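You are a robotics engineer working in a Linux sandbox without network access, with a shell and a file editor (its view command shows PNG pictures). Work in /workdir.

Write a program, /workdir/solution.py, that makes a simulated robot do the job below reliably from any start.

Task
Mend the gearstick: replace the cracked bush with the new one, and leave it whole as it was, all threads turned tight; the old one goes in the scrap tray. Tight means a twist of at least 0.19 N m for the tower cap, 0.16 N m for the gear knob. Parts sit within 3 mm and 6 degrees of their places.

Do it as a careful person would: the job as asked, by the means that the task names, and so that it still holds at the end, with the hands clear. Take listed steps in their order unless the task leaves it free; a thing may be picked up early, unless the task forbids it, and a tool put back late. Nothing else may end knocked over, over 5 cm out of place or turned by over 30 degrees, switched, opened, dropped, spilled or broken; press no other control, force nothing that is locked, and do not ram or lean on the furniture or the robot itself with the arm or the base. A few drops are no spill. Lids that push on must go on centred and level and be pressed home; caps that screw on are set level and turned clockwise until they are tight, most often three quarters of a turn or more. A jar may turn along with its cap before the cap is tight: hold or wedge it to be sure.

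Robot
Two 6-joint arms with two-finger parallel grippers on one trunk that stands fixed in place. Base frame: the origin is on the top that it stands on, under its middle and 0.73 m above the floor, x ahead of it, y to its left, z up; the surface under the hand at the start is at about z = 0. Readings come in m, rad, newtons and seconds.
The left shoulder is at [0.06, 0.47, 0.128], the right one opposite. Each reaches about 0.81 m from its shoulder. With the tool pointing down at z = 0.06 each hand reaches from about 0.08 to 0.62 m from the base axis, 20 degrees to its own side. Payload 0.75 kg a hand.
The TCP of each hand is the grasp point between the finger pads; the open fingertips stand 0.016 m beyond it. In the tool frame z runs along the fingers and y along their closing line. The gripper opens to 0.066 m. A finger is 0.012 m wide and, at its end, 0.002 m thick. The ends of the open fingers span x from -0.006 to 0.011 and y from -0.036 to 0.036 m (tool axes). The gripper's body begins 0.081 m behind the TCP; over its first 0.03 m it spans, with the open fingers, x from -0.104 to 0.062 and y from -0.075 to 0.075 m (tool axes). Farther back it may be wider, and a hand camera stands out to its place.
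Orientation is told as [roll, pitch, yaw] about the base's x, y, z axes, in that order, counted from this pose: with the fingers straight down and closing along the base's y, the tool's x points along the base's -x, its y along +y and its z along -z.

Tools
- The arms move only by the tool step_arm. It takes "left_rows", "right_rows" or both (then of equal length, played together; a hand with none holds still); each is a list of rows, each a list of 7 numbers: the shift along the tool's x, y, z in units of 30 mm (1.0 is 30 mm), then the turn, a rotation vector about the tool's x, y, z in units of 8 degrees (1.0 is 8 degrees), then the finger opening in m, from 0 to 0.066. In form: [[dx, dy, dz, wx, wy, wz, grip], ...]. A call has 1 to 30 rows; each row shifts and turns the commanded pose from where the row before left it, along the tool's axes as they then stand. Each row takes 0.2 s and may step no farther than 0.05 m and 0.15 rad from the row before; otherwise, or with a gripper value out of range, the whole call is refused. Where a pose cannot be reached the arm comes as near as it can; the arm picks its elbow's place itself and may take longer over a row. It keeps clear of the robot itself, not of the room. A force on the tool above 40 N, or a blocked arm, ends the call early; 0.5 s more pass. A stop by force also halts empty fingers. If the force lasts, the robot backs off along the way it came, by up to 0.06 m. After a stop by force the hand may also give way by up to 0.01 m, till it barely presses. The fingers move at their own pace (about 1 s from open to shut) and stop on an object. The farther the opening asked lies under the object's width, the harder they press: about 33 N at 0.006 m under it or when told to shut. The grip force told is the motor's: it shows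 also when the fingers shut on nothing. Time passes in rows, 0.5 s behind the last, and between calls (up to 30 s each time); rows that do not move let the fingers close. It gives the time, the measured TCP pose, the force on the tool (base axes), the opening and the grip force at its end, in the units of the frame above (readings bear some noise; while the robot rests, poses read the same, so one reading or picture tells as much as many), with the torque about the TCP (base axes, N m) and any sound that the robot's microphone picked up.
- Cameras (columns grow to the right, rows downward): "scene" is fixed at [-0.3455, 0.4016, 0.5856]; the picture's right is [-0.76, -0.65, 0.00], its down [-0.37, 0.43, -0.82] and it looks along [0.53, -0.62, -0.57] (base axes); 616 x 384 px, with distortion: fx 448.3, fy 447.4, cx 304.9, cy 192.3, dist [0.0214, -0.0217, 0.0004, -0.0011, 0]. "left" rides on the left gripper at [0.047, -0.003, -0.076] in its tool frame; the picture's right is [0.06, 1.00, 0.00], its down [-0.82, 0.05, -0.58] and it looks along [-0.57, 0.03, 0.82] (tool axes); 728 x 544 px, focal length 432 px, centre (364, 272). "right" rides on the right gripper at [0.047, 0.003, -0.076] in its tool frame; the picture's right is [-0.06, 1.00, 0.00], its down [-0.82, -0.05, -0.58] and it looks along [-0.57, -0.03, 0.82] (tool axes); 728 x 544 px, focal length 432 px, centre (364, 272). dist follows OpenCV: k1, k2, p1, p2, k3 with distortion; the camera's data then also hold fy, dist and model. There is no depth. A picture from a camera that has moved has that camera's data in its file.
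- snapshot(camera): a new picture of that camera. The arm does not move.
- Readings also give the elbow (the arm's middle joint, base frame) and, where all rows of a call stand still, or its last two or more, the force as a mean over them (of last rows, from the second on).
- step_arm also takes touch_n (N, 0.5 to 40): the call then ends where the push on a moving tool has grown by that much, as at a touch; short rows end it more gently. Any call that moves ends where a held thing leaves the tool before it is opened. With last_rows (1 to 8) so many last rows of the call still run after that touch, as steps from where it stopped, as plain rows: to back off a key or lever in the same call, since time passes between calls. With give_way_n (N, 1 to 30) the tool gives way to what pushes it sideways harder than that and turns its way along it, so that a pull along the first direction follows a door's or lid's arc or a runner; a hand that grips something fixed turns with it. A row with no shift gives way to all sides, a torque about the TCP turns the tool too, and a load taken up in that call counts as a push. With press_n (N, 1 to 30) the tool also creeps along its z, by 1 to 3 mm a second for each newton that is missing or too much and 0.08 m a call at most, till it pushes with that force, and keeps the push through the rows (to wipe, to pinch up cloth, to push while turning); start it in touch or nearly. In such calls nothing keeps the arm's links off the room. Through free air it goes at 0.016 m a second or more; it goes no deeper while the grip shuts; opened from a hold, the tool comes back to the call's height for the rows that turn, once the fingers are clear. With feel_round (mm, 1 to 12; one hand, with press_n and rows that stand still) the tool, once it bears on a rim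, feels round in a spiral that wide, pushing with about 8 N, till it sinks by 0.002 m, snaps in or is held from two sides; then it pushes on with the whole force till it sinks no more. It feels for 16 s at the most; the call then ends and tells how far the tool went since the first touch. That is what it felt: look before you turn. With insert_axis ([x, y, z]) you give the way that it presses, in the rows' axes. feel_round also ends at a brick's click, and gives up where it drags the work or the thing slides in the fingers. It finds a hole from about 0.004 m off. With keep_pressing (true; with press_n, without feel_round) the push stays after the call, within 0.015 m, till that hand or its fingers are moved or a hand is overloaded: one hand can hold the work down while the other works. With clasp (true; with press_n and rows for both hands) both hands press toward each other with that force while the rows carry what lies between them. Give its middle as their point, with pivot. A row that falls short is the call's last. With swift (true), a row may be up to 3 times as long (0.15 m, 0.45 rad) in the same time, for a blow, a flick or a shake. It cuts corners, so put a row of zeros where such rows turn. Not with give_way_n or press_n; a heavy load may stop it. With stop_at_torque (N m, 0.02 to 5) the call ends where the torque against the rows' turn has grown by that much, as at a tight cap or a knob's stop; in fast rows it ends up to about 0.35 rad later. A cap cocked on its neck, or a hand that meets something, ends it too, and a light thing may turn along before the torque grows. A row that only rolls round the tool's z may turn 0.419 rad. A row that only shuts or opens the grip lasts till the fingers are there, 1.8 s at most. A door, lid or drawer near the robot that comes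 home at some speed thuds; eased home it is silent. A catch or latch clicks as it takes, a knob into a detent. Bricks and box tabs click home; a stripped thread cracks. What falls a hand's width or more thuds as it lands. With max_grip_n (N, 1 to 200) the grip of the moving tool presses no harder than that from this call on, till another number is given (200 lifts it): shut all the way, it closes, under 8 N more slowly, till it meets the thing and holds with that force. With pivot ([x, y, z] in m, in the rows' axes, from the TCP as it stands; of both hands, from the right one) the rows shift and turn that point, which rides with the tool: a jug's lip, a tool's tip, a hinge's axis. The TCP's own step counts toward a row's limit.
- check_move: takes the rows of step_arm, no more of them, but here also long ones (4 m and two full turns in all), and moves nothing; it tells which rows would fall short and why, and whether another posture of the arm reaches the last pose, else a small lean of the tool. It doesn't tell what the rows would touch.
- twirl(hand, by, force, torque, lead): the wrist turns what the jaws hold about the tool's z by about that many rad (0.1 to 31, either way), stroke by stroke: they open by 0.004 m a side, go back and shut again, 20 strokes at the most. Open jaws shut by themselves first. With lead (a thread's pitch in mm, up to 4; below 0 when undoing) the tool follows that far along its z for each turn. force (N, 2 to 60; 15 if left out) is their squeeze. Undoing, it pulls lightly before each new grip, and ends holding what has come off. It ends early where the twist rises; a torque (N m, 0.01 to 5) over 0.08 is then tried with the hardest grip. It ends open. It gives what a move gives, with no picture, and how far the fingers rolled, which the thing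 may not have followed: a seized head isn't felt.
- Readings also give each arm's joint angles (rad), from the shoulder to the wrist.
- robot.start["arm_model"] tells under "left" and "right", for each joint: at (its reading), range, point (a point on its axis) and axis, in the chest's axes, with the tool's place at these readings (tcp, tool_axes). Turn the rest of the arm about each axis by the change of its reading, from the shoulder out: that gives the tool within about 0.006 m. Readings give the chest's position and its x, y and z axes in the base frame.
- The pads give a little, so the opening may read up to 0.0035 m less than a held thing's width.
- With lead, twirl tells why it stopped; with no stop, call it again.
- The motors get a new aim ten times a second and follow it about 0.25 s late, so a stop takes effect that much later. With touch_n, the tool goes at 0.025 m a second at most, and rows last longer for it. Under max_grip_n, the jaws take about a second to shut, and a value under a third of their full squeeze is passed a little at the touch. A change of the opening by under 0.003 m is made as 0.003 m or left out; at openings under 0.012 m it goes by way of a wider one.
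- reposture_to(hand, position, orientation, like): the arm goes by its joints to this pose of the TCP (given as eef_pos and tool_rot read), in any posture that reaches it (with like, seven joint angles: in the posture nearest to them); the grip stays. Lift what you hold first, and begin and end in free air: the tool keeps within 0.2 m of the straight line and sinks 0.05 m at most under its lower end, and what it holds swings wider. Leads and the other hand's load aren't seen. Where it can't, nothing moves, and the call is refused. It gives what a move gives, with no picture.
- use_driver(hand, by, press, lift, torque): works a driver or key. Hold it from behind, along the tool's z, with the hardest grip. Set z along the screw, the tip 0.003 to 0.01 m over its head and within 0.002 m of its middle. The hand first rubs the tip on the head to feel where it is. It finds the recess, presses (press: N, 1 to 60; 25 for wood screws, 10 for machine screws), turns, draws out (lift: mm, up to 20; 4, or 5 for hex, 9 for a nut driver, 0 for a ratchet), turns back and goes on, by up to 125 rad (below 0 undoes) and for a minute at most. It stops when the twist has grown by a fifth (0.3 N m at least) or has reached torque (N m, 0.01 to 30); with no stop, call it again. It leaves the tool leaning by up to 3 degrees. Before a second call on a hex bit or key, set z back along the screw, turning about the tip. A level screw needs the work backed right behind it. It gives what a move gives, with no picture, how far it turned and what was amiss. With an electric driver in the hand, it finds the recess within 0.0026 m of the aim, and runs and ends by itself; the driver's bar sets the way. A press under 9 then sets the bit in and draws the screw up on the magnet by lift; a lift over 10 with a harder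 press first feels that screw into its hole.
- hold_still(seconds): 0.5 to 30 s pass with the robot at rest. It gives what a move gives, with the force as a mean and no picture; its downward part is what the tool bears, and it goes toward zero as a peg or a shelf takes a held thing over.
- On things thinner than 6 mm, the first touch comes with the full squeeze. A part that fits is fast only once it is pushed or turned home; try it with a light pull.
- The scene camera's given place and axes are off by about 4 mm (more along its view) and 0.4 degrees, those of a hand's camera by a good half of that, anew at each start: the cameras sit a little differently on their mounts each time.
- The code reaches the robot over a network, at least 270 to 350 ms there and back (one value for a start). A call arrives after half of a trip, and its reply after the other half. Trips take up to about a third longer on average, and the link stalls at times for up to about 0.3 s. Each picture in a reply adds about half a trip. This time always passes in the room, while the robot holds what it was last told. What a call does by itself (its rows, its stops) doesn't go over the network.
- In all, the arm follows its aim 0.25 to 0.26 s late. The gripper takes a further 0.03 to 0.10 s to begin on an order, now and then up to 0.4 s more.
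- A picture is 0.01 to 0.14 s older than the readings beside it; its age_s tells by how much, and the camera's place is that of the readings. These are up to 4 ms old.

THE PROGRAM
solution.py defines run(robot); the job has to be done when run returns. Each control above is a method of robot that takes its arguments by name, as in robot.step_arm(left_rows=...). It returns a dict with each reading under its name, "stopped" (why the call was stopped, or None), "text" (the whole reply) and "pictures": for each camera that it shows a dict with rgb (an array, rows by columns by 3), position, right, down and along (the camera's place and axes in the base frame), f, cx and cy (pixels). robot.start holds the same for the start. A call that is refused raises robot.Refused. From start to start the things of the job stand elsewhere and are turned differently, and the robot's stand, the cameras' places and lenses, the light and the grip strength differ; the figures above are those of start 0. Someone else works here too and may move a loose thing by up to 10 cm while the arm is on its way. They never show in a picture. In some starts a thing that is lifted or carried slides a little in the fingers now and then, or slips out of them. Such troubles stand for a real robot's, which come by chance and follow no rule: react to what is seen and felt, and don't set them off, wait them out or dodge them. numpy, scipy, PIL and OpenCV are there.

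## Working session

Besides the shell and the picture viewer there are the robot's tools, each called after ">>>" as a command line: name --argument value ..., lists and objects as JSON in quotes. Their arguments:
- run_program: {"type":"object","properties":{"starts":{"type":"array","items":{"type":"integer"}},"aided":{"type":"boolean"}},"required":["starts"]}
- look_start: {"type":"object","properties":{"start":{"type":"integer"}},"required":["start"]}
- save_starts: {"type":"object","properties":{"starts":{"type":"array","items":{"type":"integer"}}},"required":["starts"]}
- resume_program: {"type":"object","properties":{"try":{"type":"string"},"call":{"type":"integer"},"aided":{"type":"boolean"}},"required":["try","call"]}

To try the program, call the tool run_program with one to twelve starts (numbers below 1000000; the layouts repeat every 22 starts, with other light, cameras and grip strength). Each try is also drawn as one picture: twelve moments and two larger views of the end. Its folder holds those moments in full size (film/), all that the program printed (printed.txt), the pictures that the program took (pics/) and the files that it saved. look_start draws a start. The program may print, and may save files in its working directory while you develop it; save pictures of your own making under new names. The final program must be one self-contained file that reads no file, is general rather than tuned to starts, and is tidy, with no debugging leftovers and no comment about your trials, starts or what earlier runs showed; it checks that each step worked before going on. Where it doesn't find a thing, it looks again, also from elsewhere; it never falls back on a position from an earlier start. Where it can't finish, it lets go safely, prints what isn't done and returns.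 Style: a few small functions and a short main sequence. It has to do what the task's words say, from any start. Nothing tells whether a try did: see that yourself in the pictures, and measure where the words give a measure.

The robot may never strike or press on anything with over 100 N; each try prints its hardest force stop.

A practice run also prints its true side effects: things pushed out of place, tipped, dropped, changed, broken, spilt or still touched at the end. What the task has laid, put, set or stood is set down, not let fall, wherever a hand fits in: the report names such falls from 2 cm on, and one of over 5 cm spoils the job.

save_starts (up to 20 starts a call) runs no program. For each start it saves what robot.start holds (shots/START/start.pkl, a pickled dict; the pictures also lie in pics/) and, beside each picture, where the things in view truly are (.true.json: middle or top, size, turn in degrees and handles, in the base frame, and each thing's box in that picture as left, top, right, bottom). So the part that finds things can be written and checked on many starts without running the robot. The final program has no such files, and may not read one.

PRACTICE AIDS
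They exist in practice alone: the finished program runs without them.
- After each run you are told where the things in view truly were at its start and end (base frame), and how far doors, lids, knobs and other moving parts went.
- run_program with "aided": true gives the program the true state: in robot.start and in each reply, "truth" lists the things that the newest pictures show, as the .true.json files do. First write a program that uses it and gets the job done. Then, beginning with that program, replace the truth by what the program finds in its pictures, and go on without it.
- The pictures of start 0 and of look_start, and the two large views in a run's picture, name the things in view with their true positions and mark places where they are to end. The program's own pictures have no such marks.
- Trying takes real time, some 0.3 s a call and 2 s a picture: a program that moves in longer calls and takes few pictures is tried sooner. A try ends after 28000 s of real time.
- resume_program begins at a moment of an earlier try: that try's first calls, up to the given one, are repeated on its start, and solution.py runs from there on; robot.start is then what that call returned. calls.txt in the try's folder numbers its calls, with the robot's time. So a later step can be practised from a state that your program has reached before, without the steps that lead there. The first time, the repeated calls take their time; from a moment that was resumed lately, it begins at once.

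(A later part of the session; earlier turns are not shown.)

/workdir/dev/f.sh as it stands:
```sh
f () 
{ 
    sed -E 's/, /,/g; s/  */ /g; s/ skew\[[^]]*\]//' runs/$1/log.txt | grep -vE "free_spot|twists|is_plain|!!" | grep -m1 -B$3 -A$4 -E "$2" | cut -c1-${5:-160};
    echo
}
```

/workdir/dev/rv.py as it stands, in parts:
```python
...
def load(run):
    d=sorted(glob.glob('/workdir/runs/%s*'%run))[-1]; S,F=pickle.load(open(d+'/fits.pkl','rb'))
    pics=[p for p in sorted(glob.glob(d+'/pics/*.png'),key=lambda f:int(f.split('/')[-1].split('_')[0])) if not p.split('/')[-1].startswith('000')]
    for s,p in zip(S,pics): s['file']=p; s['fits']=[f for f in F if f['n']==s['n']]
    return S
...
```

```bash
cd /workdir; head -30 runs/052_start233/log.txt | sed -E 's/  */ /g' | cut -c1-120; python3 - <<'E'
import pickle
S,F=pickle.load(open('runs/052_start233/fits.pkl','rb'))
print([(s['n'],s['side'][0]) for s in S[:22]])
E
dev/V 052_start233 20 21 23 -c 3 -s 0.7
```

```text
 0 0 calibrate right
 7 9 calibrate_camera [-0.8 2.4 2.3] ax[-0.1 0.1 89.9]
 7 9 find_gearstick right
 8 9 find_plate [160.0 -32.0 0.0] 
 11 17 locate sc0.79 g[130.3 -14.7] yaw1.6 skew[4.5 0.8 0.0] sag4.3 
 13 20 locate sc0.78 g[131.3 -13.5] yaw1.4 skew[4.6 0.2 0.0] sag1.4 
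 13 20 calibrate left
 20 30 calibrate_camera [-1.4 -3.5 1.6] ax[-0.0 -0.2 89.8]
 20 30 find_gearstick left
 21 30 find_plate [108.0 -4.0 0.0] a
 24 38 locate sc0.41 g[130.4 -7.8] yaw86.8 skew[3.4 0.4 0.0] sag22.2 
 24 38 find_gearstick left
 26 42 find_plate [128.0 0.0 0.0] ax
 28 45 locate sc0.45 g[141.2 -7.3] yaw85.8 skew[5.1 -0.4 0.1] sag20.1 
 28 45 MISHAP the gearstick cannot be made out
 28 45 calibrate left
 32 49 calibrate_camera [-0.0 0.0 -0.1] ax[-0.0 -0.0 90.0]
 35 56 locate sc0.43 g[141.2 -7.3] yaw85.8 skew[5.1 -0.4 0.1] sag20.1 
 35 56 find_gearstick left
 37 59 find_plate [136.0 0.0 0.0] ax
 40 66 find_plate None
 43 75 find_plate None
 45 80 find_plate [168.0 -28.0 0.0] 
 48 86 find_plate None
 48 86 MISHAP the gearstick is not to be seen
 48 86 calibrate left
 53 92 calibrate_camera [-0.0 0.0 0.0] ax[-0.0 0.0 90.0]
 55 96 locate sc0.44 g[141.2 -7.3] yaw85.8 skew[5.1 -0.4 0.1] sag20.1 
 55 96 find_gearstick left
 57 100 find_plate [136.0 0.0 0.0] ax
[(6, 'r'), (7, 'r'), (8, 'r'), (11, 'r'), (13, 'r'), (19, 'l'), (20, 'l'), (21, 'l'), (24, 'l'), (26, 'l'), (28, 'l'), (31, 'l'), (32, 'l'), (35, 'l'), (37, 'l'), (40, 'l'), (43, 'l'), (45, 'l'), (48, 'l'), (52, 'l'), (53, 'l'), (55, 'l')]
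```

View /workdir/pics/m.png

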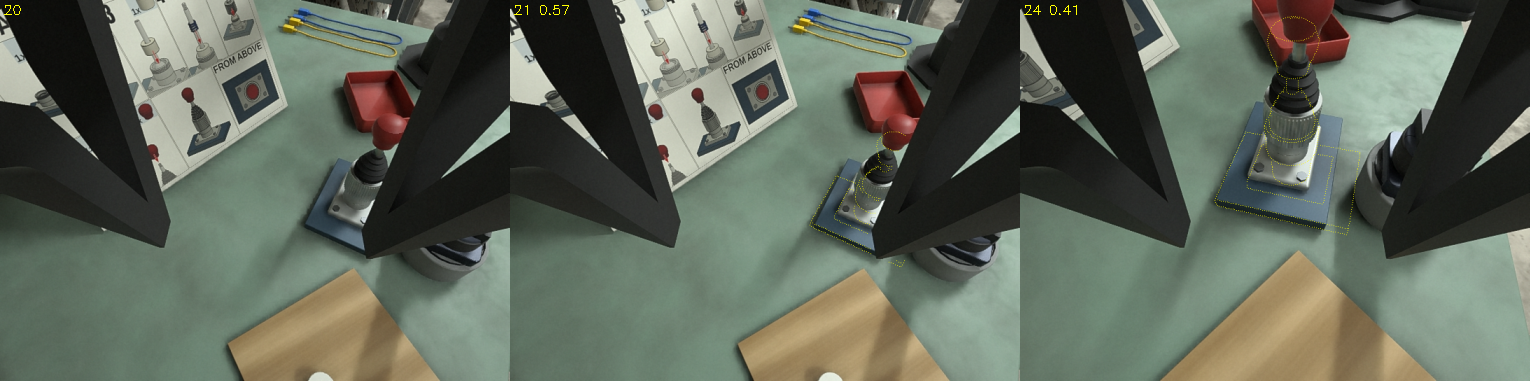

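```bash
cd /workdir; . dev/f.sh; f 052_start236 "MISHAP stopped" 4 3 150; python3 - <<'E'
import pickle,cv2,numpy as np,glob
S,F=pickle.load(open('runs/052_start236/fits.pkl','rb'))
print([(s['n'],s['side'][0]) for s in S if 135<s['n']<200])
a=cv2.imread(sorted(glob.glob('runs/052_start236/film/*'))[-1]); print(a.shape); cv2.imwrite('/tmp/a.png',a)
E
```

```text
 143 239 slide True to 220 l p[130.7 -14.6 219.8] w42.8 F
 144 239 check_hold [0.0 -0.0 -1.2] tilt-1.1 sc0.88 c0.97 l p[130.7 -14.6 219.8] w42.8 Fz-7 Mz-0.03 q7 0.00 
 144 239 set_down left
 145 239 choose wrist24 lean-1 short0
 146 244 MISHAP stopped in row 6 (left hand): the held thing left the tool; the commanded pose is now the measured one
 146 244 let_go left
 150 250 take_off gaiter
 152 253 lift_off gaiter left

[(144, 'l'), (152, 'l'), (155, 'l'), (158, 'l'), (161, 'l'), (164, 'l'), (166, 'l'), (169, 'l'), (173, 'r'), (176, 'r'), (179, 'r'), (181, 'r'), (184, 'r'), (188, 'l'), (191, 'l'), (194, 'l'), (196, 'l'), (199, 'l')]
(400, 640, 3)
```

View /tmp/a.png

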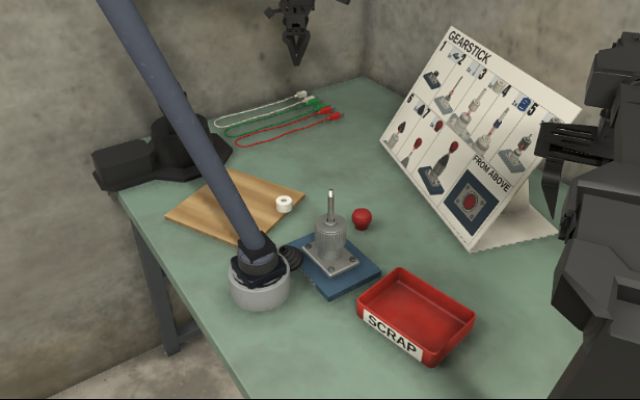

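```bash
cd /workdir; wc -l dev/sol.py; sed -n 1,420p dev/sol.py
```

```text
1149 dev/sol.py
"""Mend the gearstick: take it apart, scrap the cracked bush, fit the new one and build it up again.

Things are found by their colour and measured by fitting their outlines to the edges in a hand camera's
picture. Such fits also tell each hand how far its own readings are off. Shapes are written in millimetres,
all other lengths in metres.
"""
from collections import namedtuple
from contextlib import suppress
from dataclasses import dataclass, replace
from itertools import product

import cv2
import numpy as np
from numpy.linalg import inv, norm
from scipy.spatial.transform import Rotation


class Mishap(Exception):
    """A step did not work out."""


# ---------------------------------------------------------------- geometry

X, Y, Z = np.eye(3)


def turn(vector):
    return Rotation.from_rotvec(vector).as_matrix()


def rotvec(R):
    return Rotation.from_matrix(R).as_rotvec()


def pose(R=np.eye(3), p=(0, 0, 0)):
    T = np.eye(4)
    T[:3, :3], T[:3, 3] = R, p
    return T


def moved(T, shift):
    return pose(T[:3, :3], T[:3, 3] + shift)


def at_height(T, z):
    return moved(T, Z * (z - T[2, 3]))


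def apply(T, points):
    return points @ T[:3, :3].T + T[:3, 3]


def heading(vector):
    return np.arctan2(vector[1], vector[0])


def wrap(angle):
    return (angle + np.pi) % (2 * np.pi) - np.pi


def pointing_down(yaw, lean=0.0):
    """Orientation of a tool that points down and then leans about its closing line."""
    return turn(Z * yaw) @ np.diag([-1.0, 1, -1]) @ turn(Y * lean)


def tilt_of(hold):
    """How far the tool has to lean for a part with this pose in tool axes to be upright."""
    return np.arctan2(hold[0, 2], -hold[2, 2])


# ---------------------------------------------------------------- what the things look like

Shape = namedtuple('Shape', 'solids tops bottoms')      # convex bodies; flat faces seen from above; from below


def lathe(*profile):
    """Points of a round body with these (height, radius) pairs."""
    a = np.linspace(0, 2 * np.pi, 48, endpoint=False)
    return np.vstack([np.c_[r * np.cos(a), r * np.sin(a), np.full_like(a, z)] for z, r in profile]) / 1000


def block(x, y, *heights):
    return np.array(list(product((-x, x), (-y, y), heights))) / 1000


def turned(solids, tops=(), bottoms=()):
    return Shape([lathe(*s) for s in solids], [lathe(t) for t in tops], [lathe(b) for b in bottoms])


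def raised(shape, z, floor):
    """The shape lifted by z, less what is sunk below floor."""
    return Shape(*([np.maximum(body + Z * z, (-1, -1, floor)) for body in group] for group in shape))


# Colours: bounds on log(red / green), log(blue / green) and log(green), each less that of the table's mat.
MAT = (-0.07, -0.08, -1.4), (0.06, 0.08, 1.0)
WOOD = (0.2, -0.6, -1.4), (0.48, -0.08, 1.0)
PALE = (0.06, -0.05, -0.6), (0.21, 0.17, 2.0)
BLACK = (0.06, -0.05, -4.0), (0.25, 0.2, -0.45)
RED = (0.5, -0.3, -4.0), (3.0, 0.3, 1.0)
NAVY = (-0.2, 0.14, -2.0), (0.04, 0.38, 0.6)
BLUE = (-1.5, 0.4, -4.0), (-0.1, 2.0, 1.0)


@dataclass(frozen=True, eq=False)
class Part:
    name: str
    colour: tuple
    shape: Shape            # about its middle, z up
    seat: float             # height of its middle on the gearstick
    width: float
    grip: float             # the TCP is this far above its middle when it is held
    squeeze: float          # N
    pitch: float = 0.0      # of its thread
    thread: float = 0.0     # how far it rises on the thread
    lying: float = np.pi / 2    # its tilt when it has fallen over
    bulk: float = 0.0       # how far above its middle the middle of its outline is


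BUSH = turned([[(-10, 15), (-9.3, 15.5), (9.6, 15.5), (10, 14.7)]], [(9.7, 15.3), (10, 5.55)], [(-10, 15), (-10, 13.3)])
OLD_BUSH = Part('cracked bush', WOOD, BUSH, 0.064, 0.031, 0.018, 20)
NEW_BUSH = Part('new bush', PALE, BUSH, 0.064, 0.031, 0.016, 20)
SPRING = Part('spring', BLUE, turned([[(-8, 7.8), (-7, 8.8), (7, 8.8), (8, 7.8)]], [(7, 6)], [(-7, 6)]),
              0.082, 0.018, 0.011, 12)
CAP = Part('tower cap', PALE, turned([[(-22.5, 26.4), (13.6, 26.4), (17, 25.3)], [(17, 12), (22, 12)]],
                                     [(17, 25.3), (22, 12), (22, 6.6)], [(-22.5, 26.4), (-22.5, 22)]),
           0.077, 0.053, 0.010, 25, pitch=0.002, thread=0.007)
FOLDS = [[(-19, 21.7), (-12, 21.7)], [(-12, 16), (-4.8, 20), (-0.6, 14.2)], [(-0.6, 14.2), (3.4, 16.4), (7.2, 10.4)],
         [(7.2, 10.4), (10.7, 12.7), (13.7, 7.9)], [(13.7, 7.9), (18.6, 7.9)]]
GAITER = Part('gaiter', BLACK, turned(FOLDS, [(18.6, 5.3)], [(-19, 21.7), (-19, 11.6)]),
              0.113, 0.044, -0.002, 8, lying=2.0, bulk=-0.005)
KNOB = Part('gear knob', RED, turned([[(-19, 12.5), (-12.5, 13.5)], [(-12.5, 13.5), (-5.5, 16.5), (1.4, 18.7),
                                       (5.4, 19), (13, 16), (16.7, 10.5), (18.3, 3)]], [(13, 16)], [(-19, 12.5)]),
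            0.171, 0.038, 0.010, 25, pitch=0.00125, thread=0.008, lying=1.4)
STACK = [NEW_BUSH, SPRING, CAP, GAITER, KNOB]

TOWER_TOP, LEVER_TIP = 0.062, 0.160
LEVER = turned([[(62, 5), (149, 5)], [(149, 3.9), (160, 3.9)]], [(160, 3.2)])
BASE = [turned([[(22, 21.7), (61.5, 21.7)]], [(61.5, 21.7)]), Shape([block(30.7, 43.9, 12, 22.5)], [], []),
        Shape([block(55, 75, 0, 12.5)], [block(54.6, 74.6, 12.5)], [])]

# A finger's sharp corners, then the rest of it (tool axes, y from its pad), and the body of the gripper.
FINGER = np.array([(-23.86, 6.09, -46), (-1.69, -0.15, 14.46), (7.02, -0.08, 14.54), (8.12, 2.09, 14.21),
                   (15.76, 18.21, -23.33), (25, 60, -40), (-35, 60, -50), (-35, 8, -62)]) / 1000
GRIPPER = np.mgrid[-0.104:0.07:18j, -0.075:0.075:16j, -0.16:-0.07:7j].reshape(3, -1).T


def fingers(opening, corners=FINGER):
    return [(corners + Y * opening / 2) * (1, side, 1) for side in (1, -1)]


def below(part):
    """The parts that go on the lever before this one."""
    return STACK[:STACK.index(part)] if part in STACK else []


def lowest(part, T):
    return apply(T, np.vstack(part.shape.solids))[:, 2].min()


def top_of(part):
    return part.seat + np.vstack(part.shape.solids)[:, 2].max()


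def lever_above(z):
    return raised(LEVER, 0, z)


def gearstick(parts):
    """Shapes of the gearstick with these parts on it, from the top down."""
    shapes = [raised(part.shape, part.seat, TOWER_TOP) for part in reversed(parts)] + BASE
    first = int(KNOB in parts)
    shapes.insert(first, lever_above(np.vstack(shapes[first].solids)[:, 2].max()))
    return shapes


# ---------------------------------------------------------------- seeing

CELL = 0.004
TABLE = np.mgrid[-0.1:0.46:CELL, -0.48:0.48:CELL].transpose(1, 2, 0)
UPENDED = pose(turn(X * np.pi))
FIXED = 1e-5            # the doubt about what a fit is not to change


def tones_of(rgb):
    r, g, b = cv2.split(np.log(cv2.GaussianBlur(rgb.astype(np.float32), (0, 0), 1.2) + 6))
    return np.dstack([r - g, b - g, g])


def mat_tone(rgb):
    tones = tones_of(rgb)
    greenish = (tones[..., :2] < -0.01).all(2) & (tones[..., 2] > 3.8)
    if greenish.mean() < 0.03:
        raise Mishap('the table is not in view')
    return np.median(tones[greenish], 0)


def best_of(fits):
    return max(fits, key=lambda fit: fit[1])


class View:
    """A picture and the place that it was taken from."""

    def __init__(self, picture, camera, mat):
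        self.focal, self.centre = picture['f'], np.array([picture['cx'], picture['cy']]) - 0.5
        self.camera, self.tones = camera, tones_of(picture['rgb']) - mat
        glare = (picture['rgb'].max(2) > 250) & (picture['rgb'].min(2) > 215)
        self.tones[glare, :2] = np.mean(PALE, 0)[:2]        # overexposed white has lost the camera's colour cast
        self.image = cv2.GaussianBlur(np.sqrt(picture['rgb'].astype(np.float32)), (0, 0), 0.7)
        self.hidden = np.zeros(self.image.shape[:2], np.uint8)

    def project(self, points):
        points = (points - self.camera[:3, 3]) @ self.camera[:3, :3]
        return np.float32(points[..., :2] / np.maximum(points[..., 2:], 0.005) * self.focal + self.centre)

    def point_at(self, pixel, z):
        ray = self.camera[:3, :3] @ np.r_[pixel - self.centre, self.focal]
        return self.camera[:3, 3] + ray * (z - self.camera[2, 3]) / ray[2]

    def silhouette(self, solids, T, grow=0):
        mask = np.zeros_like(self.hidden)
        for body in solids:
            cv2.fillConvexPoly(mask, np.int32(cv2.convexHull(self.project(apply(T, body))) * 8), 1, shift=3)
        return cv2.dilate(mask, None, iterations=grow)

    def mask(self, colour):
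        return cv2.inRange(self.tones, *colour) & 1 - self.hidden

    def from_above(self, colour, z):
        """Which cells of the table show this colour at height z."""
        pixels = self.project(np.dstack([TABLE, np.full(TABLE.shape[:2], z)]))
        return cv2.remap(self.mask(colour), pixels, None, cv2.INTER_NEAREST)

    def is_plain(self, face, T):
        """Whether what is seen of a flat face is evenly bright."""
        seen = cv2.erode(self.silhouette([face], T), None, iterations=2) > self.hidden
        return seen.any() and np.ptp(np.percentile(self.tones[seen, 2], (15, 85))) < 0.65

    def stands_out(self, part, T):
        """1 for a part that is seen all round against other colours, less otherwise."""
        ring = self.silhouette(part.shape.solids, T, 7) - self.silhouette(part.shape.solids, T, 2) > self.hidden
        whole = 20 * part.width * self.focal / norm((self.camera - T)[:3, 3])       # pixels in such a ring
        return (ring.sum() - 0.8 * self.mask(part.colour)[ring].sum()) / max(ring.sum(), whole)

    def rim(self, body, hidden):
        """Visible points along a convex body's outline, each with its outward normal in the picture."""
        corners = cv2.convexHull(self.project(body), returnPoints=False)[:, 0]
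        hull = body[np.r_[corners, corners[0]]]
        sides = np.diff(self.project(hull), axis=0)
        length = np.r_[0, np.cumsum(norm(sides, axis=1))]
        along = np.arange(1.5, min(length[-1], 5000), 3)
        points = np.stack([np.interp(along, length, c) for c in hull.T], 1)
        normals = sides[np.searchsorted(length, along) - 1] @ [[0, -1], [1, 0]]
        u, v = np.round(self.project(points)).astype(int).T
        seen = (u > 3) & (v > 3) & (u < hidden.shape[1] - 4) & (v < hidden.shape[0] - 4)
        seen[seen] = hidden[v[seen], u[seen]] == 0
        return np.c_[points, normals / norm(normals, axis=1)[:, None]][seen]

    def outline(self, shapes, T):
        """Visible edge points and normals of shapes of which each hides the later ones."""
        edges, hidden, eye = [], self.hidden, apply(inv(T), self.camera[:3, 3])
        for solids, tops, bottoms in shapes:
            mask = self.silhouette(solids, T)
            inside = cv2.erode(mask, None, iterations=2)
            faces = [f for f in tops if f[0, 2] < eye[2]] + [f for f in bottoms if f[0, 2] > eye[2]]
            edges += [self.rim(apply(T, body), hidden | inside) for body in solids]
            edges += [self.rim(apply(T, face), hidden | 1 - inside) for face in faces]
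            hidden = hidden | cv2.dilate(mask, None, iterations=2)
        return np.hsplit(np.vstack(edges), [3])

    def nearest_edges(self, pixels, normals, reach):
        """How many pixels along each normal a clear edge lies, and how strong it is."""
        t = np.arange(-reach - 1, reach + 1.1, 0.5)
        lines = pixels[:, None] + t[:, None] * normals[:, None]
        beside = (normals @ [[0, 1], [-1, 0]])[:, None]
        colours = np.mean([cv2.remap(self.image, np.float32(lines + k * beside), None, cv2.INTER_LINEAR,
                                     borderMode=cv2.BORDER_REPLICATE) for k in (-1.5, 0, 1.5)], 0)
        slope, t = norm(colours[:, 2:] - colours[:, :-2], axis=2), t[2:-2]
        a, b, c = slope[:, :-2], slope[:, 1:-1], slope[:, 2:]
        merit = np.minimum(b, 1.5) * (b >= a) * (b >= c) * np.exp(-(t / reach) ** 2)
        best = np.arange(len(b)), merit.argmax(1)
        fraction = (a - c)[best] / np.minimum((a + c - 2 * b)[best], -1e-6) / 4
        return t[best[1]] + np.clip(fraction, -0.25, 0.25), b[best] * (merit[best] > 0)

    def fit_from(self, shapes, guess, doubt, reaches):
        T, stiffness = guess, np.diag(1 / np.square(doubt))
        for reach in reaches:
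            points, normals = self.outline(shapes, T)
            if len(points) < 15:
                return guess, 0.0
            pixels = self.project(points)
            offset, strength = self.nearest_edges(pixels, normals, reach)
            pull = np.stack([((self.project(points + 1e-3 * e) - pixels) * normals).sum(1) for e in (X, Y, Z)], 1)
            J = 1e3 * np.c_[pull, np.cross(points - T[:3, 3], pull)]
            back, x = np.r_[guess[:3, 3] - T[:3, 3], rotvec(guess[:3, :3] @ T[:3, :3].T)], np.zeros(6)
            for scale in np.array([2, 1, 0.6, 0.4, 0.3, 0.25]) * reach:
                weight = np.minimum(strength, 1) / (1 + ((offset - J @ x) / scale) ** 2) ** 2 * 4 / reach ** 2
                x = np.linalg.solve(J.T * weight @ J + stiffness, J.T * weight @ offset + stiffness @ back)
            T = pose(turn(x[3:]) @ T[:3, :3], T[:3, 3] + x[:3])
        return T, np.mean((abs(offset - J @ x) < 1) * np.minimum(strength / 0.5, 1))

    def fit(self, shapes, guesses, doubt, reaches=(16, 12, 9, 6, 4, 3, 2, 2)):
        """The pose that best lays the shapes' outlines on edges, and the share of them that then lies on one.

        doubt tells how far a guess may be off: along x, y and z, then about them.
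        """
        return best_of(self.fit_from(shapes, guess, doubt, reaches) for guess in guesses)

    def fit_part(self, part, guesses, doubt, unlikely=()):
        """The pose of a part, or None, and how well its outline and colour match.

        What comes of an unlikely guess, either way round, counts only if it is clearly better.
        """
        T, score = self.fit([part.shape], guesses, doubt)
        if unlikely:
            other, _ = self.fit([part.shape], unlikely, doubt)
            ends = around(other, 0.002) + around(other @ UPENDED, 0.002) + around(T @ UPENDED, 0.002)
            other, rival = self.fit([part.shape], ends, doubt)
            T, score = (other, rival) if rival > 1.12 * score else (T, score)
        if part is SPRING and apply(inv(T), self.camera[:3, 3])[2] < 0:     # either end of it may be the top
            T = T @ UPENDED
        area = self.silhouette(part.shape.solids, T) > self.hidden
        coloured = (area & self.mask(part.colour)).sum() / max(area.sum(), 1)
        return (T, score * coloured) if score > max(0.8 - coloured, 0.45) else (None, 0.0)


def around(T, step, axes=(X, Y)):
    """Guesses on a small grid about a pose."""
    return [moved(T, step * np.dot(k, axes)) for k in product((0, -1, 1), repeat=len(axes))]


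def find_plate(view):
    """Rough pose of the gearstick's plate, or None."""
    evidence = 1.0 * view.from_above(NAVY, 0.012) - view.from_above(MAT, 0.012) - view.from_above(WOOD, 0.012)
    grid, found = np.mgrid[-30:31, -30:31].transpose(1, 2, 0) * CELL, []
    for yaw in np.radians(np.arange(0, 180, 4)):
        outside = (abs(grid @ turn(Z * yaw)[:2, :2]) - (0.055, 0.075)).max(2)
        kernel = 2.0 * (outside < 0) - (outside < 0.02)
        match = cv2.filter2D(evidence, -1, kernel / abs(kernel).sum(), borderType=cv2.BORDER_CONSTANT)
        found.append((match.max(), yaw, *TABLE.reshape(-1, 2)[match.argmax()]))
    score, yaw, x, y = max(found)
    return pose(turn(Z * yaw), (x, y, 0)) if score > 0.35 else None


def make_out(view, part, pixel):
    """Fit a part at this pixel: standing, or else upside down, aslant or lying, on the table or the board."""
    turns = [np.eye(3), turn(X * np.pi)]
    turns += [turn(Z * k * np.pi / 6) @ turn(X * tilt) for k in range(12) for tilt in (0.45, part.lying)]
    stances = [pose(R, view.point_at(pixel, floor - lowest(part, pose(R)) + R[2, 2] * part.bulk) - R[:, 2] * part.bulk)
               for R in turns for floor in (0.001, 0.01)]
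    standing, doubt = around(stances[0], 0.004) + around(stances[1], 0.004), (0.01, 0.01, 0.005, 0.2, 0.2, 0.2)
    T, match = view.fit_part(part, standing, doubt, stances[2:])
    fits = [(T, match)]
    if T is not None and T[2, 2] < 0.5:     # its ribs may have been taken for its outline: come from the outside
        nearer = [moved(U, k * (view.camera - T)[:3, 3]) for U in (T, T @ UPENDED) for k in (0.04, 0.08, 0.12)]
        fits += [view.fit_part(part, [guess], doubt) for U in nearer for guess in around(U, 0.002)]
    return best_of([(T, match * view.stands_out(part, T)) for T, match in fits if T is not None] + [(None, 0.0)])


def lies_on_ground(view, pixel, radius):
    """Whether it is mostly the mat, the board or the tray that shows round a patch of this size."""
    ring = cv2.circle(np.zeros_like(view.hidden), np.int32(pixel).tolist(), int(1.5 * radius), 1, 3) > view.hidden
    return ring.any() and (view.mask(MAT) | view.mask(WOOD) | view.mask(RED))[ring].mean() > 0.4


def find_part(view, part, gear, near, within):
    """Pose of a part that lies about within this distance of a point, or None."""
    view.hidden |= view.silhouette([lathe((20, 27), (100, 27), (160, 6)), *BASE[1].solids], gear)
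    margin = cv2.distanceTransform(np.pad(1 - view.hidden, 1), cv2.DIST_L2, 5)
    mask = cv2.morphologyEx(view.mask(part.colour), cv2.MORPH_OPEN, np.ones((3, 3)))
    _, _, stats, centres = cv2.connectedComponentsWithStats(mask)
    found = [make_out(view, part, view.project(near)) if within < 0.05 else (None, 0.36)]
    for area, centre in zip(stats[1:, cv2.CC_STAT_AREA], centres[1:]):
        middle = view.point_at(centre, 0.004 + part.width / 2)
        distance = norm(middle - view.camera[:3, 3])
        radius = part.width / 2 * view.focal / distance
        in_view = margin[int(centre[1]), int(centre[0])] > 0.8 * radius and distance < 0.55
        off_robot = middle[0] > -0.07 and norm(middle[:2]) > 0.08 and np.hypot(middle[0], abs(middle[1]) - 0.47) > 0.15
        if in_view and off_robot and norm(middle - near) < within and 0.25 < area / (np.pi * radius ** 2) < 2.5:
            if norm(middle - gear[:3, 3]) < 0.1 or lies_on_ground(view, centre, radius):
                found.append(make_out(view, part, centre))
    return best_of(found)[0]


def room_in(cells):
    """For each of these cells of the table, how far they reach all round it."""
    return cv2.distanceTransform(cv2.medianBlur(cells, 3), cv2.DIST_L2, 5) * CELL


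def reddest(view):
    """The middle of the biggest red patch on the right of the table, and the room there."""
    red = cv2.morphologyEx(view.from_above(RED, 0.035), cv2.MORPH_CLOSE, np.ones((11, 11)))
    room = room_in(red) * (TABLE[..., 0] < 0.33) * (TABLE[..., 1] < -0.05)
    return np.r_[TABLE[room > room.max() - 0.003].mean(0), 0], room.max()


def free_spot(view, hand):
    """The roomiest level place for a part within easy reach, or None."""
    room = np.maximum(room_in(view.from_above(MAT, 0)), room_in(view.from_above(WOOD, 0.009)))
    x, y = TABLE[..., 0], TABLE[..., 1] * hand.sign
    lever, trunk, shoulder = (norm(TABLE - p[:2], axis=2) for p in (hand.gear[:, 3], np.zeros(2), hand.pivots[0]))
    allowed = (0.05 < x) & (x < 0.3) & (y > 0.04) & (lever > 0.12) & (trunk > 0.15) & (shoulder > 0.25)
    merit = allowed * (np.minimum(room, 0.052) - 0.02 * (lever + np.maximum(0.15 - x, 0)))
    return np.r_[TABLE.reshape(-1, 2)[merit.argmax()], 0] if merit.max() > 0.028 else None


# ---------------------------------------------------------------- moving

OPEN, EMPTY = 0.066, 0.011      # the widest opening; under the other the fingers hold no part
CARRY = 0.22            # height of the TCP at which the hand and its load clear the gearstick
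REACH = 0.53            # how far from its shoulder the hand gets at that height
STROKE = 2.85           # how far the wrist rolls either way
MAX_LEAN = 0.65         # how far the hand may lean next to the table
ELBOW_ROOM = 0.525      # how far to the left the wall lets an elbow go
LINK, WRIST = 0.303, 0.2    # lengths of upper arm and forearm, and from the wrist to the TCP
STIFFNESS = 1300        # N per metre that the command lies beyond a touch
JOINTS = [0, 1, 3, 4, 5, 6]
DEAD_BAND = np.array([3, 9, 4.5, 1, 0.5, 3]) / 1000     # how far friction makes each joint trail its command
```

```bash
cd /workdir; sed -n 420,800p dev/sol.py
```

```text
def clearance(points, posts):
    """How far points stay from upright posts, each a place, a radius and a height; more than 2 cm doesn't count."""
    return min([0.02] + [np.maximum(norm(points[:, :2] - p[:2], axis=1) - r, points[:, 2] - z).min()
                         for p, r, z in posts])


class Hand:
    """One arm. Its poses are corrected by what its camera has seen of the gearstick."""

    def __init__(self, robot, side, parked):
        self.robot, self.side, self.sign = robot, side, 1 if side == 'left' else -1
        self.parked = parked        # where loose parts were last seen or put
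        model = robot.start['arm_model'][side]
        self.zeros, self.axes = np.array(model['at'])[JOINTS], np.array(model['axis'])[JOINTS]
        self.pivots = np.array(model['point'])[JOINTS] + robot.start['chest position']
        self.skew, self.sag, self.trail = np.eye(3), 0.0, np.zeros(6)
        self.opening, self.load, self.hold = OPEN, None, None       # the part held, and its pose in tool axes
        self.gear = self.mat = self.spot = self.other = None
        self.read(robot.start)
        picture = robot.start['pictures'][side]
        axes = Rotation.from_matrix(np.transpose([picture[k] for k in ('right', 'down', 'along')])).as_matrix()
        self.mount = inv(self.tool) @ pose(axes, picture['position'])

    def read(self, reply):
        self.angles = np.array(reply[self.side + '_joint angles'])[JOINTS]
        R = Rotation.from_euler('xyz', reply[self.side + '_tool_rot']).as_matrix() @ pointing_down(0)
        self.reading = pose(R, reply[self.side + '_eef_pos'])
        self.width = reply[self.side + '_width']
        self.push, self.twist = reply[self.side + '_ft_force'][2], reply[self.side + '_moment'][2]

    @property
    def tool(self):
        swing = turn(self.axes[0] * self.angles[0])
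        return pose(swing @ self.skew @ swing.T @ self.reading[:3, :3], self.reading[:3, 3] + Z * self.sag)

    def set_gear(self, seen, yaw):
        """Correct the hand's pose so that the gearstick as seen stands level on the table, turned by yaw."""
        fix, swing, tcp = turn(Z * yaw) @ seen[:3, :3].T, turn(self.axes[0] * self.angles[0]), self.tool[:3, 3]
        foot = tcp + fix @ (seen[:3, 3] - tcp)
        self.skew, self.sag = swing.T @ fix @ swing @ self.skew, self.sag - foot[2]
        self.gear = pose(turn(Z * yaw), foot * (1, 1, 0))

    def look(self, in_tool_axes=False):
        picture = self.robot.snapshot(camera=self.side)['pictures'][self.side]
        if self.mat is None:
            self.mat = mat_tone(picture['rgb'])
        tool = pose() if in_tool_axes else self.tool
        view = View(picture, tool @ self.mount, self.mat)
        view.hidden = view.silhouette(fingers(self.width), tool, 3)
        if self.load and not in_tool_axes:
            view.hidden |= view.silhouette(self.load.shape.solids, tool @ self.hold, 6)
        return view

    def jacobian(self):
        T, columns = pose(), []
        for axis, pivot, angle in zip(self.axes, self.pivots, self.angles - self.zeros):
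            w = T[:3, :3] @ axis
            columns.append(np.r_[np.cross(w, self.reading[:3, 3] - apply(T, pivot)), w])
            T = T @ pose(turn(axis * angle), pivot) @ pose(p=-pivot)
        return np.transpose(columns)

    def error(self, target):
        tool = self.tool
        return np.r_[target[:3, 3] - tool[:3, 3], rotvec(target[:3, :3] @ tool[:3, :3].T)]

    def row(self, shift=(0, 0, 0), spin=(0, 0, 0)):
        return [*np.divide(shift, 0.03).tolist(), *(np.degrees(spin) / 8).tolist(), self.opening]

    def play(self, rows, **options):
        for first in range(0, len(rows), 30):
            reply = self.robot.step_arm(**{self.side + '_rows': rows[first:first + 30]}, **options)
            self.read(reply)
            if reply['stopped']:
                self.trail = np.zeros(6)
                raise Mishap(reply['stopped'])
            if self.load and self.width < EMPTY:
                raise Mishap(f'the {self.load.name} is not in the fingers')

    def shift(self, motion):
        """Shift and turn the command by six numbers in base axes."""
        step, spin = self.reading[:3, :3].T @ motion[:3], self.tool[:3, :3].T @ motion[3:]
        n = 1 + int(max(norm(step) / 0.03, norm(spin) / 0.13))
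        self.play([self.row(turn(-spin * i / n) @ step / n, spin / n) for i in range(n)] + [self.row()])

    def nudge(self, target):
        """One move to the target, with an allowance for the joints that have to reverse."""
        J, error, before = self.jacobian(), self.error(target), self.angles
        wanted = np.linalg.solve(J, error)
        trail = np.where(abs(wanted) > 0.002, np.sign(wanted) * DEAD_BAND, self.trail)
        self.shift(error + J @ (trail - self.trail))
        went = self.angles - before
        self.trail = np.where(abs(went) > 0.003, np.sign(went) * DEAD_BAND,
                              np.clip(trail + wanted - went, -DEAD_BAND, DEAD_BAND))

    def go(self, target, tolerance=0.001):
        for _ in range(6):
            self.nudge(target)
            error = self.error(target)
            if self.push > 22:
                self.ease(self.push)
                raise Mishap(f'the {self.side} hand has met something')
            if norm(error * (1, 1, 0.7, 0.06, 0.06, 0.02)) < 1.2 * tolerance:
                return
        if norm(error[:3]) > tolerance + 0.004:
            raise Mishap(f'the {self.side} hand did not get where it was sent')

    def slide(self, target, step=0.004):
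        """Go straight up or down to the target in short steps; False if something holds the hand back."""
        way, lag = np.sign(target[2, 3] - self.tool[2, 3]), 0.0
        while (left := way * (target[2, 3] - self.tool[2, 3])) > 0.002:
            z = self.tool[2, 3] + way * min(step, left + 0.001)
            self.nudge(at_height(target, z))
            lag = max(0.0, lag + way * (z - self.tool[2, 3]))
            if lag > 0.005 and -way * self.push > (11 if way > 0 else 8) or lag > 0.03:
                self.shift(np.r_[-Z * way * lag, 0, 0, 0])
                return False
        return True

    def touch_down(self, target):
        """Sink towards the target till the push on the hand rises; returns by how many newtons."""
        pushes = []
        while self.tool[2, 3] > target[2, 3] and len(pushes) < 30:
            self.nudge(at_height(target, self.tool[2, 3] - 0.003))
            pushes.append(self.push)
            friction = max(np.median(pushes[:4]), 3)
            if len(pushes) > 2 and self.push > friction + 5:
                return self.push - friction
        raise Mishap(f'the {self.load.name} found nothing to rest on')

    def ease(self, push):
        """Take this much push off the command."""
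        self.shift(np.r_[Z * push / STIFFNESS, 0, 0, 0])

    def stir(self, radius, angle):
        """Go round a small level circle while turning by this angle."""
        path = [radius * turn(Z * phase) @ X for phase in np.linspace(0, 2 * np.pi, 9)]
        steps, spin = np.diff([0 * X, *path, 0 * X], axis=0), Z * angle / 10
        self.play([self.row(turn(-spin * i) @ step, spin) for i, step in enumerate(steps)] + [self.row()])

    def roll(self, angle, pitch=0.0):
        """Turn clockwise about the tool's axis, following a thread."""
        n = 1 + int(abs(angle) / 0.41)
        self.play([self.row(Z * pitch * angle / n / (2 * np.pi), Z * angle / n)] * n)

    def release(self, opening=OPEN):
        self.opening, self.load = min(opening, OPEN), None
        self.play([self.row()])

    def grasp(self, part, place, squeeze):
        place = inv(self.tool) @ place
        across = abs(place[1, 2]) < 0.5
        self.opening, self.load = 0.0, part
        self.hold = pose(pointing_down(0, -tilt_of(place)) if across else place[:3, :3], place[:3, 3] * (1, 0, 1))
        for _ in range(5):
            before = self.width
            self.play([self.row()], max_grip_n=squeeze)
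            if before - 0.001 < self.width < part.width + 0.008:
                return

    def bearing(self, point):
        return heading(point - self.pivots[0])

    def over(self, point, z, wrist=0.0, back=0.0):
        """Pointing down at height z, this much short of a point as seen from the shoulder."""
        bearing = self.bearing(point)
        return at_height(pose(pointing_down(bearing + wrist), point - back * turn(Z * bearing) @ X), z)

    def wrist_at(self, T):
        return wrap(heading(T[:3, 1]) - np.pi / 2 - self.bearing(T[:3, 3]))

    def elbow_y(self, T):
        reach = T[:3, 3] - WRIST * T[:3, 2] - self.pivots[1]
        slope = np.arctan2(reach[2], norm(reach[:2])) + np.arccos(min(norm(reach) / (2 * LINK), 1))
        return self.pivots[1, 1] + LINK * np.cos(slope) * np.sin(heading(reach))

    def aloft(self, T):
        """This pose set upright at carrying height, within reach and with the elbow off the wall."""
        too_far = max(norm((T[:3, 3] - self.pivots[0])[:2]) - REACH, 0)
        T = self.over(T[:3, 3], max(T[2, 3], CARRY), self.wrist_at(T), too_far)
        while self.elbow_y(T) > ELBOW_ROOM - 0.015:
            T = moved(T, -Y * 0.005)
        return T

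    def route(self, target):
        """Poses on the way to the target: up, round without passing the wrist's stop, across."""
        tool = self.tool
        if norm(self.error(target) * (1, 1, 0, 0.1, 0.1, 0.1)) < 0.025:
            return []
        swing = self.wrist_at(target) - self.wrist_at(tool)
        halfway = pose(turn(Z * swing / 2) @ tool[:3, :3], (tool[:3, 3] + target[:3, 3]) / 2)
        far = abs(swing) > 2 or norm(self.error(target)[:2]) > 0.15
        return [self.aloft(T) for T in [tool] * int(tool[2, 3] < CARRY - 0.008) + [halfway] * int(far) + [target]]

    def fly(self, target, tolerance):
        for T in self.route(target):
            self.go(T, 0.008)
        if norm(self.error(target)[:3]) > tolerance or norm(self.error(target)[3:]) > 0.05:
            self.go(target, tolerance)

    def rest(self):
        home = self.over(np.array([0.29, 0.33 * self.sign, 0]), 0.24)
        if norm(self.error(home)[:3]) > 0.04:
            self.fly(home, 0.02)

    def travel(self, target, tolerance=0.006):
        self.other.rest()
        self.fly(target, tolerance)

    def can_reach(self, target):
        poses = [self.tool] + self.route(target) + [target]
        steps = [inv(a) @ b for a, b in zip(poses, poses[1:])]
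        rows = [self.row(T[:3, 3], rotvec(T[:3, :3])) for T in steps]
        return 'short' not in self.robot.check_move(**{self.side + '_rows': rows})['text']

    def choose(self, part, options):
        """Of these (merit, pose) pairs for a part near the table, a good pose that is in reach and has room."""
        stack = max([TOWER_TOP] + [top_of(other) for other in below(part)])
        fixed = [(self.gear[:3, 3], 0.005, LEVER_TIP), (self.gear[:3, 3], 0.027, stack), (np.zeros(3), 0.03, 1)]
        loose = [(p, other.width / 2, 0.055) for other, p in self.parked.items() if other is not part]
        body, ranked = np.vstack([GRIPPER, *fingers(min(part.width + 0.03, OPEN), FINGER[:5])]), []
        for merit, T in options:
            way = T, T @ pose(p=-Z * 0.07), moved(T, Z * 0.05)
            points = np.vstack([apply(P, body) for P in way])
            room = min(clearance(points, fixed), ELBOW_ROOM - max(map(self.elbow_y, way)))
            if room > 0.003 and abs(self.wrist_at(T)) < STROKE:
                room = min(room, clearance(points, loose))
                ranked.append((200 * (merit - (room < 0)) + 300 * room - abs(self.wrist_at(T)), T))
        for _, T in sorted(ranked, key=lambda option: -option[0]):
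            if self.can_reach(T):
                return T
        raise Mishap(f'the {self.side} hand has no room')


# ---------------------------------------------------------------- finding one's way

# The hand's x, y and wrist angle.
LOOKOUTS = [(0.16, 0.24, 0), (0.19, 0.19, -2.4), (0.19, 0.19, 1.6), (0.07, 0.21, 0), (0.34, 0.24, 0.5)]


def survey(hand):
    """Views that between them cover the hand's side of the table."""
    for x, y, wrist in LOOKOUTS:
        hand.travel(hand.over(np.array([x, y * hand.sign, 0]), 0.35, wrist * hand.sign), 0.015)
        yield hand.look()


def calibrate_camera(hand):
    """Find where the camera sits from where it sees the fingers."""
    shapes = [Shape(fingers(OPEN, FINGER[:5]), [], [])]
    guesses = [guess for z in np.linspace(-0.012, 0.012, 7) for guess in around(pose(p=Z * z), 0.004)]
    for _ in survey(hand):
        view = hand.look(in_tool_axes=True)
        view.hidden[:] = 0
        view.image = np.maximum(view.image, 0.6 * np.exp(hand.mat[2] / 2))      # hides the edges within a finger
        fits = [view.fit_from(shapes, guess, (0.002,) * 6, (24, 16, 9, 6, 4, 3, 2, 2)) for guess in guesses]
        T, score = max(fits, key=lambda fit: fit[1] * len(view.outline(shapes, fit[0])[0]))
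        if score > 0.42:
            hand.mount = inv(T) @ hand.mount
            return
    raise Mishap(f'the {hand.side} camera does not see the fingers')


def find_gearstick(hand, parts):
    for view in survey(hand):
        plate = find_plate(view)
        if plate is not None:
            leaning = [plate @ pose(turn([a, b, 0])) for a, b in product((0, -0.06, 0.06), repeat=2)]
            T, score = view.fit(gearstick(parts), leaning, (0.02,) * 3 + (0.1,) * 3)
            if score > 0.5:
                return hand.set_gear(T, heading(T[:3, 0]))
    raise Mishap('the gearstick is not to be seen')


def locate(hand, parts, tilt=FIXED, step=0.004):
    """Update the gearstick's place from a new view and return that; None if it is not where it was."""
    view = hand.look()
    T, score = view.fit(gearstick(parts), around(hand.gear, step), (0.005, 0.005, 0.002, tilt, tilt, 0.05))
    if score < 0.45:
        return None
    tool = hand.tool
    hand.set_gear(T, heading(T[:3, 0]))
    view.camera = hand.tool @ inv(tool) @ view.camera
    return view


def inspect(hand, parts, back=0.06, **doubts):
    """A close view of the gearstick, which is searched for if need be."""
    for again in (hand.gear is None, True):
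        if again:
            find_gearstick(hand, parts)
        hand.travel(hand.over(hand.gear[:3, 3], CARRY, back=back))
        view = locate(hand, parts, **doubts)
        if view:
            return view
    raise Mishap('the gearstick cannot be made out')


def calibrate(hand):
    """Find the hand's tilt from the upright gearstick, and its yaw from two views some way apart."""
    hand.release()
    calibrate_camera(hand)
    read, seen = [], []
    for back in (0.16, 0.03):
        inspect(hand, STACK, back, tilt=0.03, step=0.009)
        read.append(hand.tool[:3, 3])
        seen.append(apply(inv(hand.gear), hand.tool[:3, 3]))
    hand.set_gear(hand.gear, heading(read[1] - read[0]) - heading(seen[1] - seen[0]))


def height_on_lever(hand, part, expected):
    """How far above its seat the part is; None if it is not on the lever."""
    view = inspect(hand, below(part) + [part] * expected)
    if part is not KNOB:
        view.hidden |= view.silhouette(lever_above(top_of(part)).solids, hand.gear, 2)
    guesses = [moved(hand.gear, Z * (part.seat + rise)) for rise in (0, 0.004, 0.008, 0.014)]
    T, match = view.fit_part(part, guesses, (0.0003, 0.0003, 0.004, 0.005, 0.005, FIXED))
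    if match < 0.2 or T[2, 3] < part.seat - 0.004 or part is NEW_BUSH and not view.is_plain(part.shape.tops[0], T):
        return None
    return T[2, 3] - part.seat


def check_hold(hand):
    """Measure how the load sits in the fingers."""
    view, part = hand.look(in_tool_axes=True), hand.load
    if part is GAITER:
        squash = (1, np.clip((hand.width + 0.001) / part.width, 0.82, 1), 1)
        part = replace(part, shape=Shape(*([body * squash for body in group] for group in part.shape)))
    slid = [pose(turn(Y * angle) @ hand.hold[:3, :3], hand.hold[:3, 3] + Z * down)
            for angle, down in ((0.25, 0.003), (-0.25, 0.003), (0, 0.011))]
    T, _ = view.fit_part(part, around(hand.hold, 0.004, (X, Z)), (0.003, 0.0005, 0.003, 0.01, 0.05, 0.01),
                         [guess for start in slid for guess in around(start, 0.004, (X, Z))])
    if T is None:
        raise Mishap(f'the {hand.load.name} cannot be made out in the fingers')
    hand.hold = T


def holds_squarely(hand):
    """Whether the load sits well enough to go on the lever; a threaded one has to run true with the wrist."""
    part, (x, _, z) = hand.load, hand.hold[:3, 3]
    tilt, off = (0.06, 0.003) if part.pitch else (0.15, 0.006)
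    return -hand.hold[2, 2] > np.cos(tilt) and abs(x) < off and abs(z - part.grip) < 0.005


# ---------------------------------------------------------------- parts on the table

YAWS = np.radians(np.arange(0, 360, 15))


def snags(T, part, mat):
    """Whether a fingertip at this pose would come down low on anything but the bare mat."""
    tips = apply(T, np.vstack(fingers(min(part.width + 0.03, OPEN), FINGER[1:4])))
    cells = np.clip((tips[:, :2] - TABLE[0, 0]) / CELL + 0.5, 0, np.subtract(mat.shape, 1)).astype(int)
    return np.any((tips[:, 2] < 0.012) & (mat[tuple(cells.T)] < 0.006))


def grasps(part, place, mat=None):
    """Tool poses that close across a part or on its ends, each after its merit: best is down the part's axis."""
    axis = place[:3, 2] if abs(place[2, 2]) < 0.99 else Z * np.sign(place[2, 2])
    leans = {0, 0.3, MAX_LEAN, min(np.arccos(axis[2]), MAX_LEAN)}
    middle, options = apply(place, Z * part.bulk), []
    on_mat = mat is not None and lowest(part, place) < 0.006
    for yaw, lean in product(YAWS + heading(axis), leans | {-lean for lean in leans}):
        R = pointing_down(yaw, lean)
        aligned, end_on = -R[:, 2] @ axis, abs(R[:, 1] @ axis)
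        if not 0.08 < end_on < 0.97:
            off_table = (lowest(part, place) + 0.021 - middle[2]) / np.cos(lean)
            T = pose(R, middle - R[:, 2] * (part.grip - part.bulk if aligned > 0.97 else max(0.007, off_table)))
            options.append((aligned - 0.2 * end_on - (on_mat and snags(T, part, mat)), T))
    return options


def approach(hand, part, middle):
    """Go to just before a loose part, looking till two views agree on how it lies; returns its pose."""
    hand.travel(hand.choose(part, grasps(part, pose(p=middle))) @ pose(p=-Z * 0.07), 0.004)
    view = hand.look()
    place, mat = find_part(view, part, hand.gear, middle, 0.14), room_in(view.from_above(MAT, 0))
    for _ in range(4):
        if place is None or lowest(part, place) < -0.007:
            break
```

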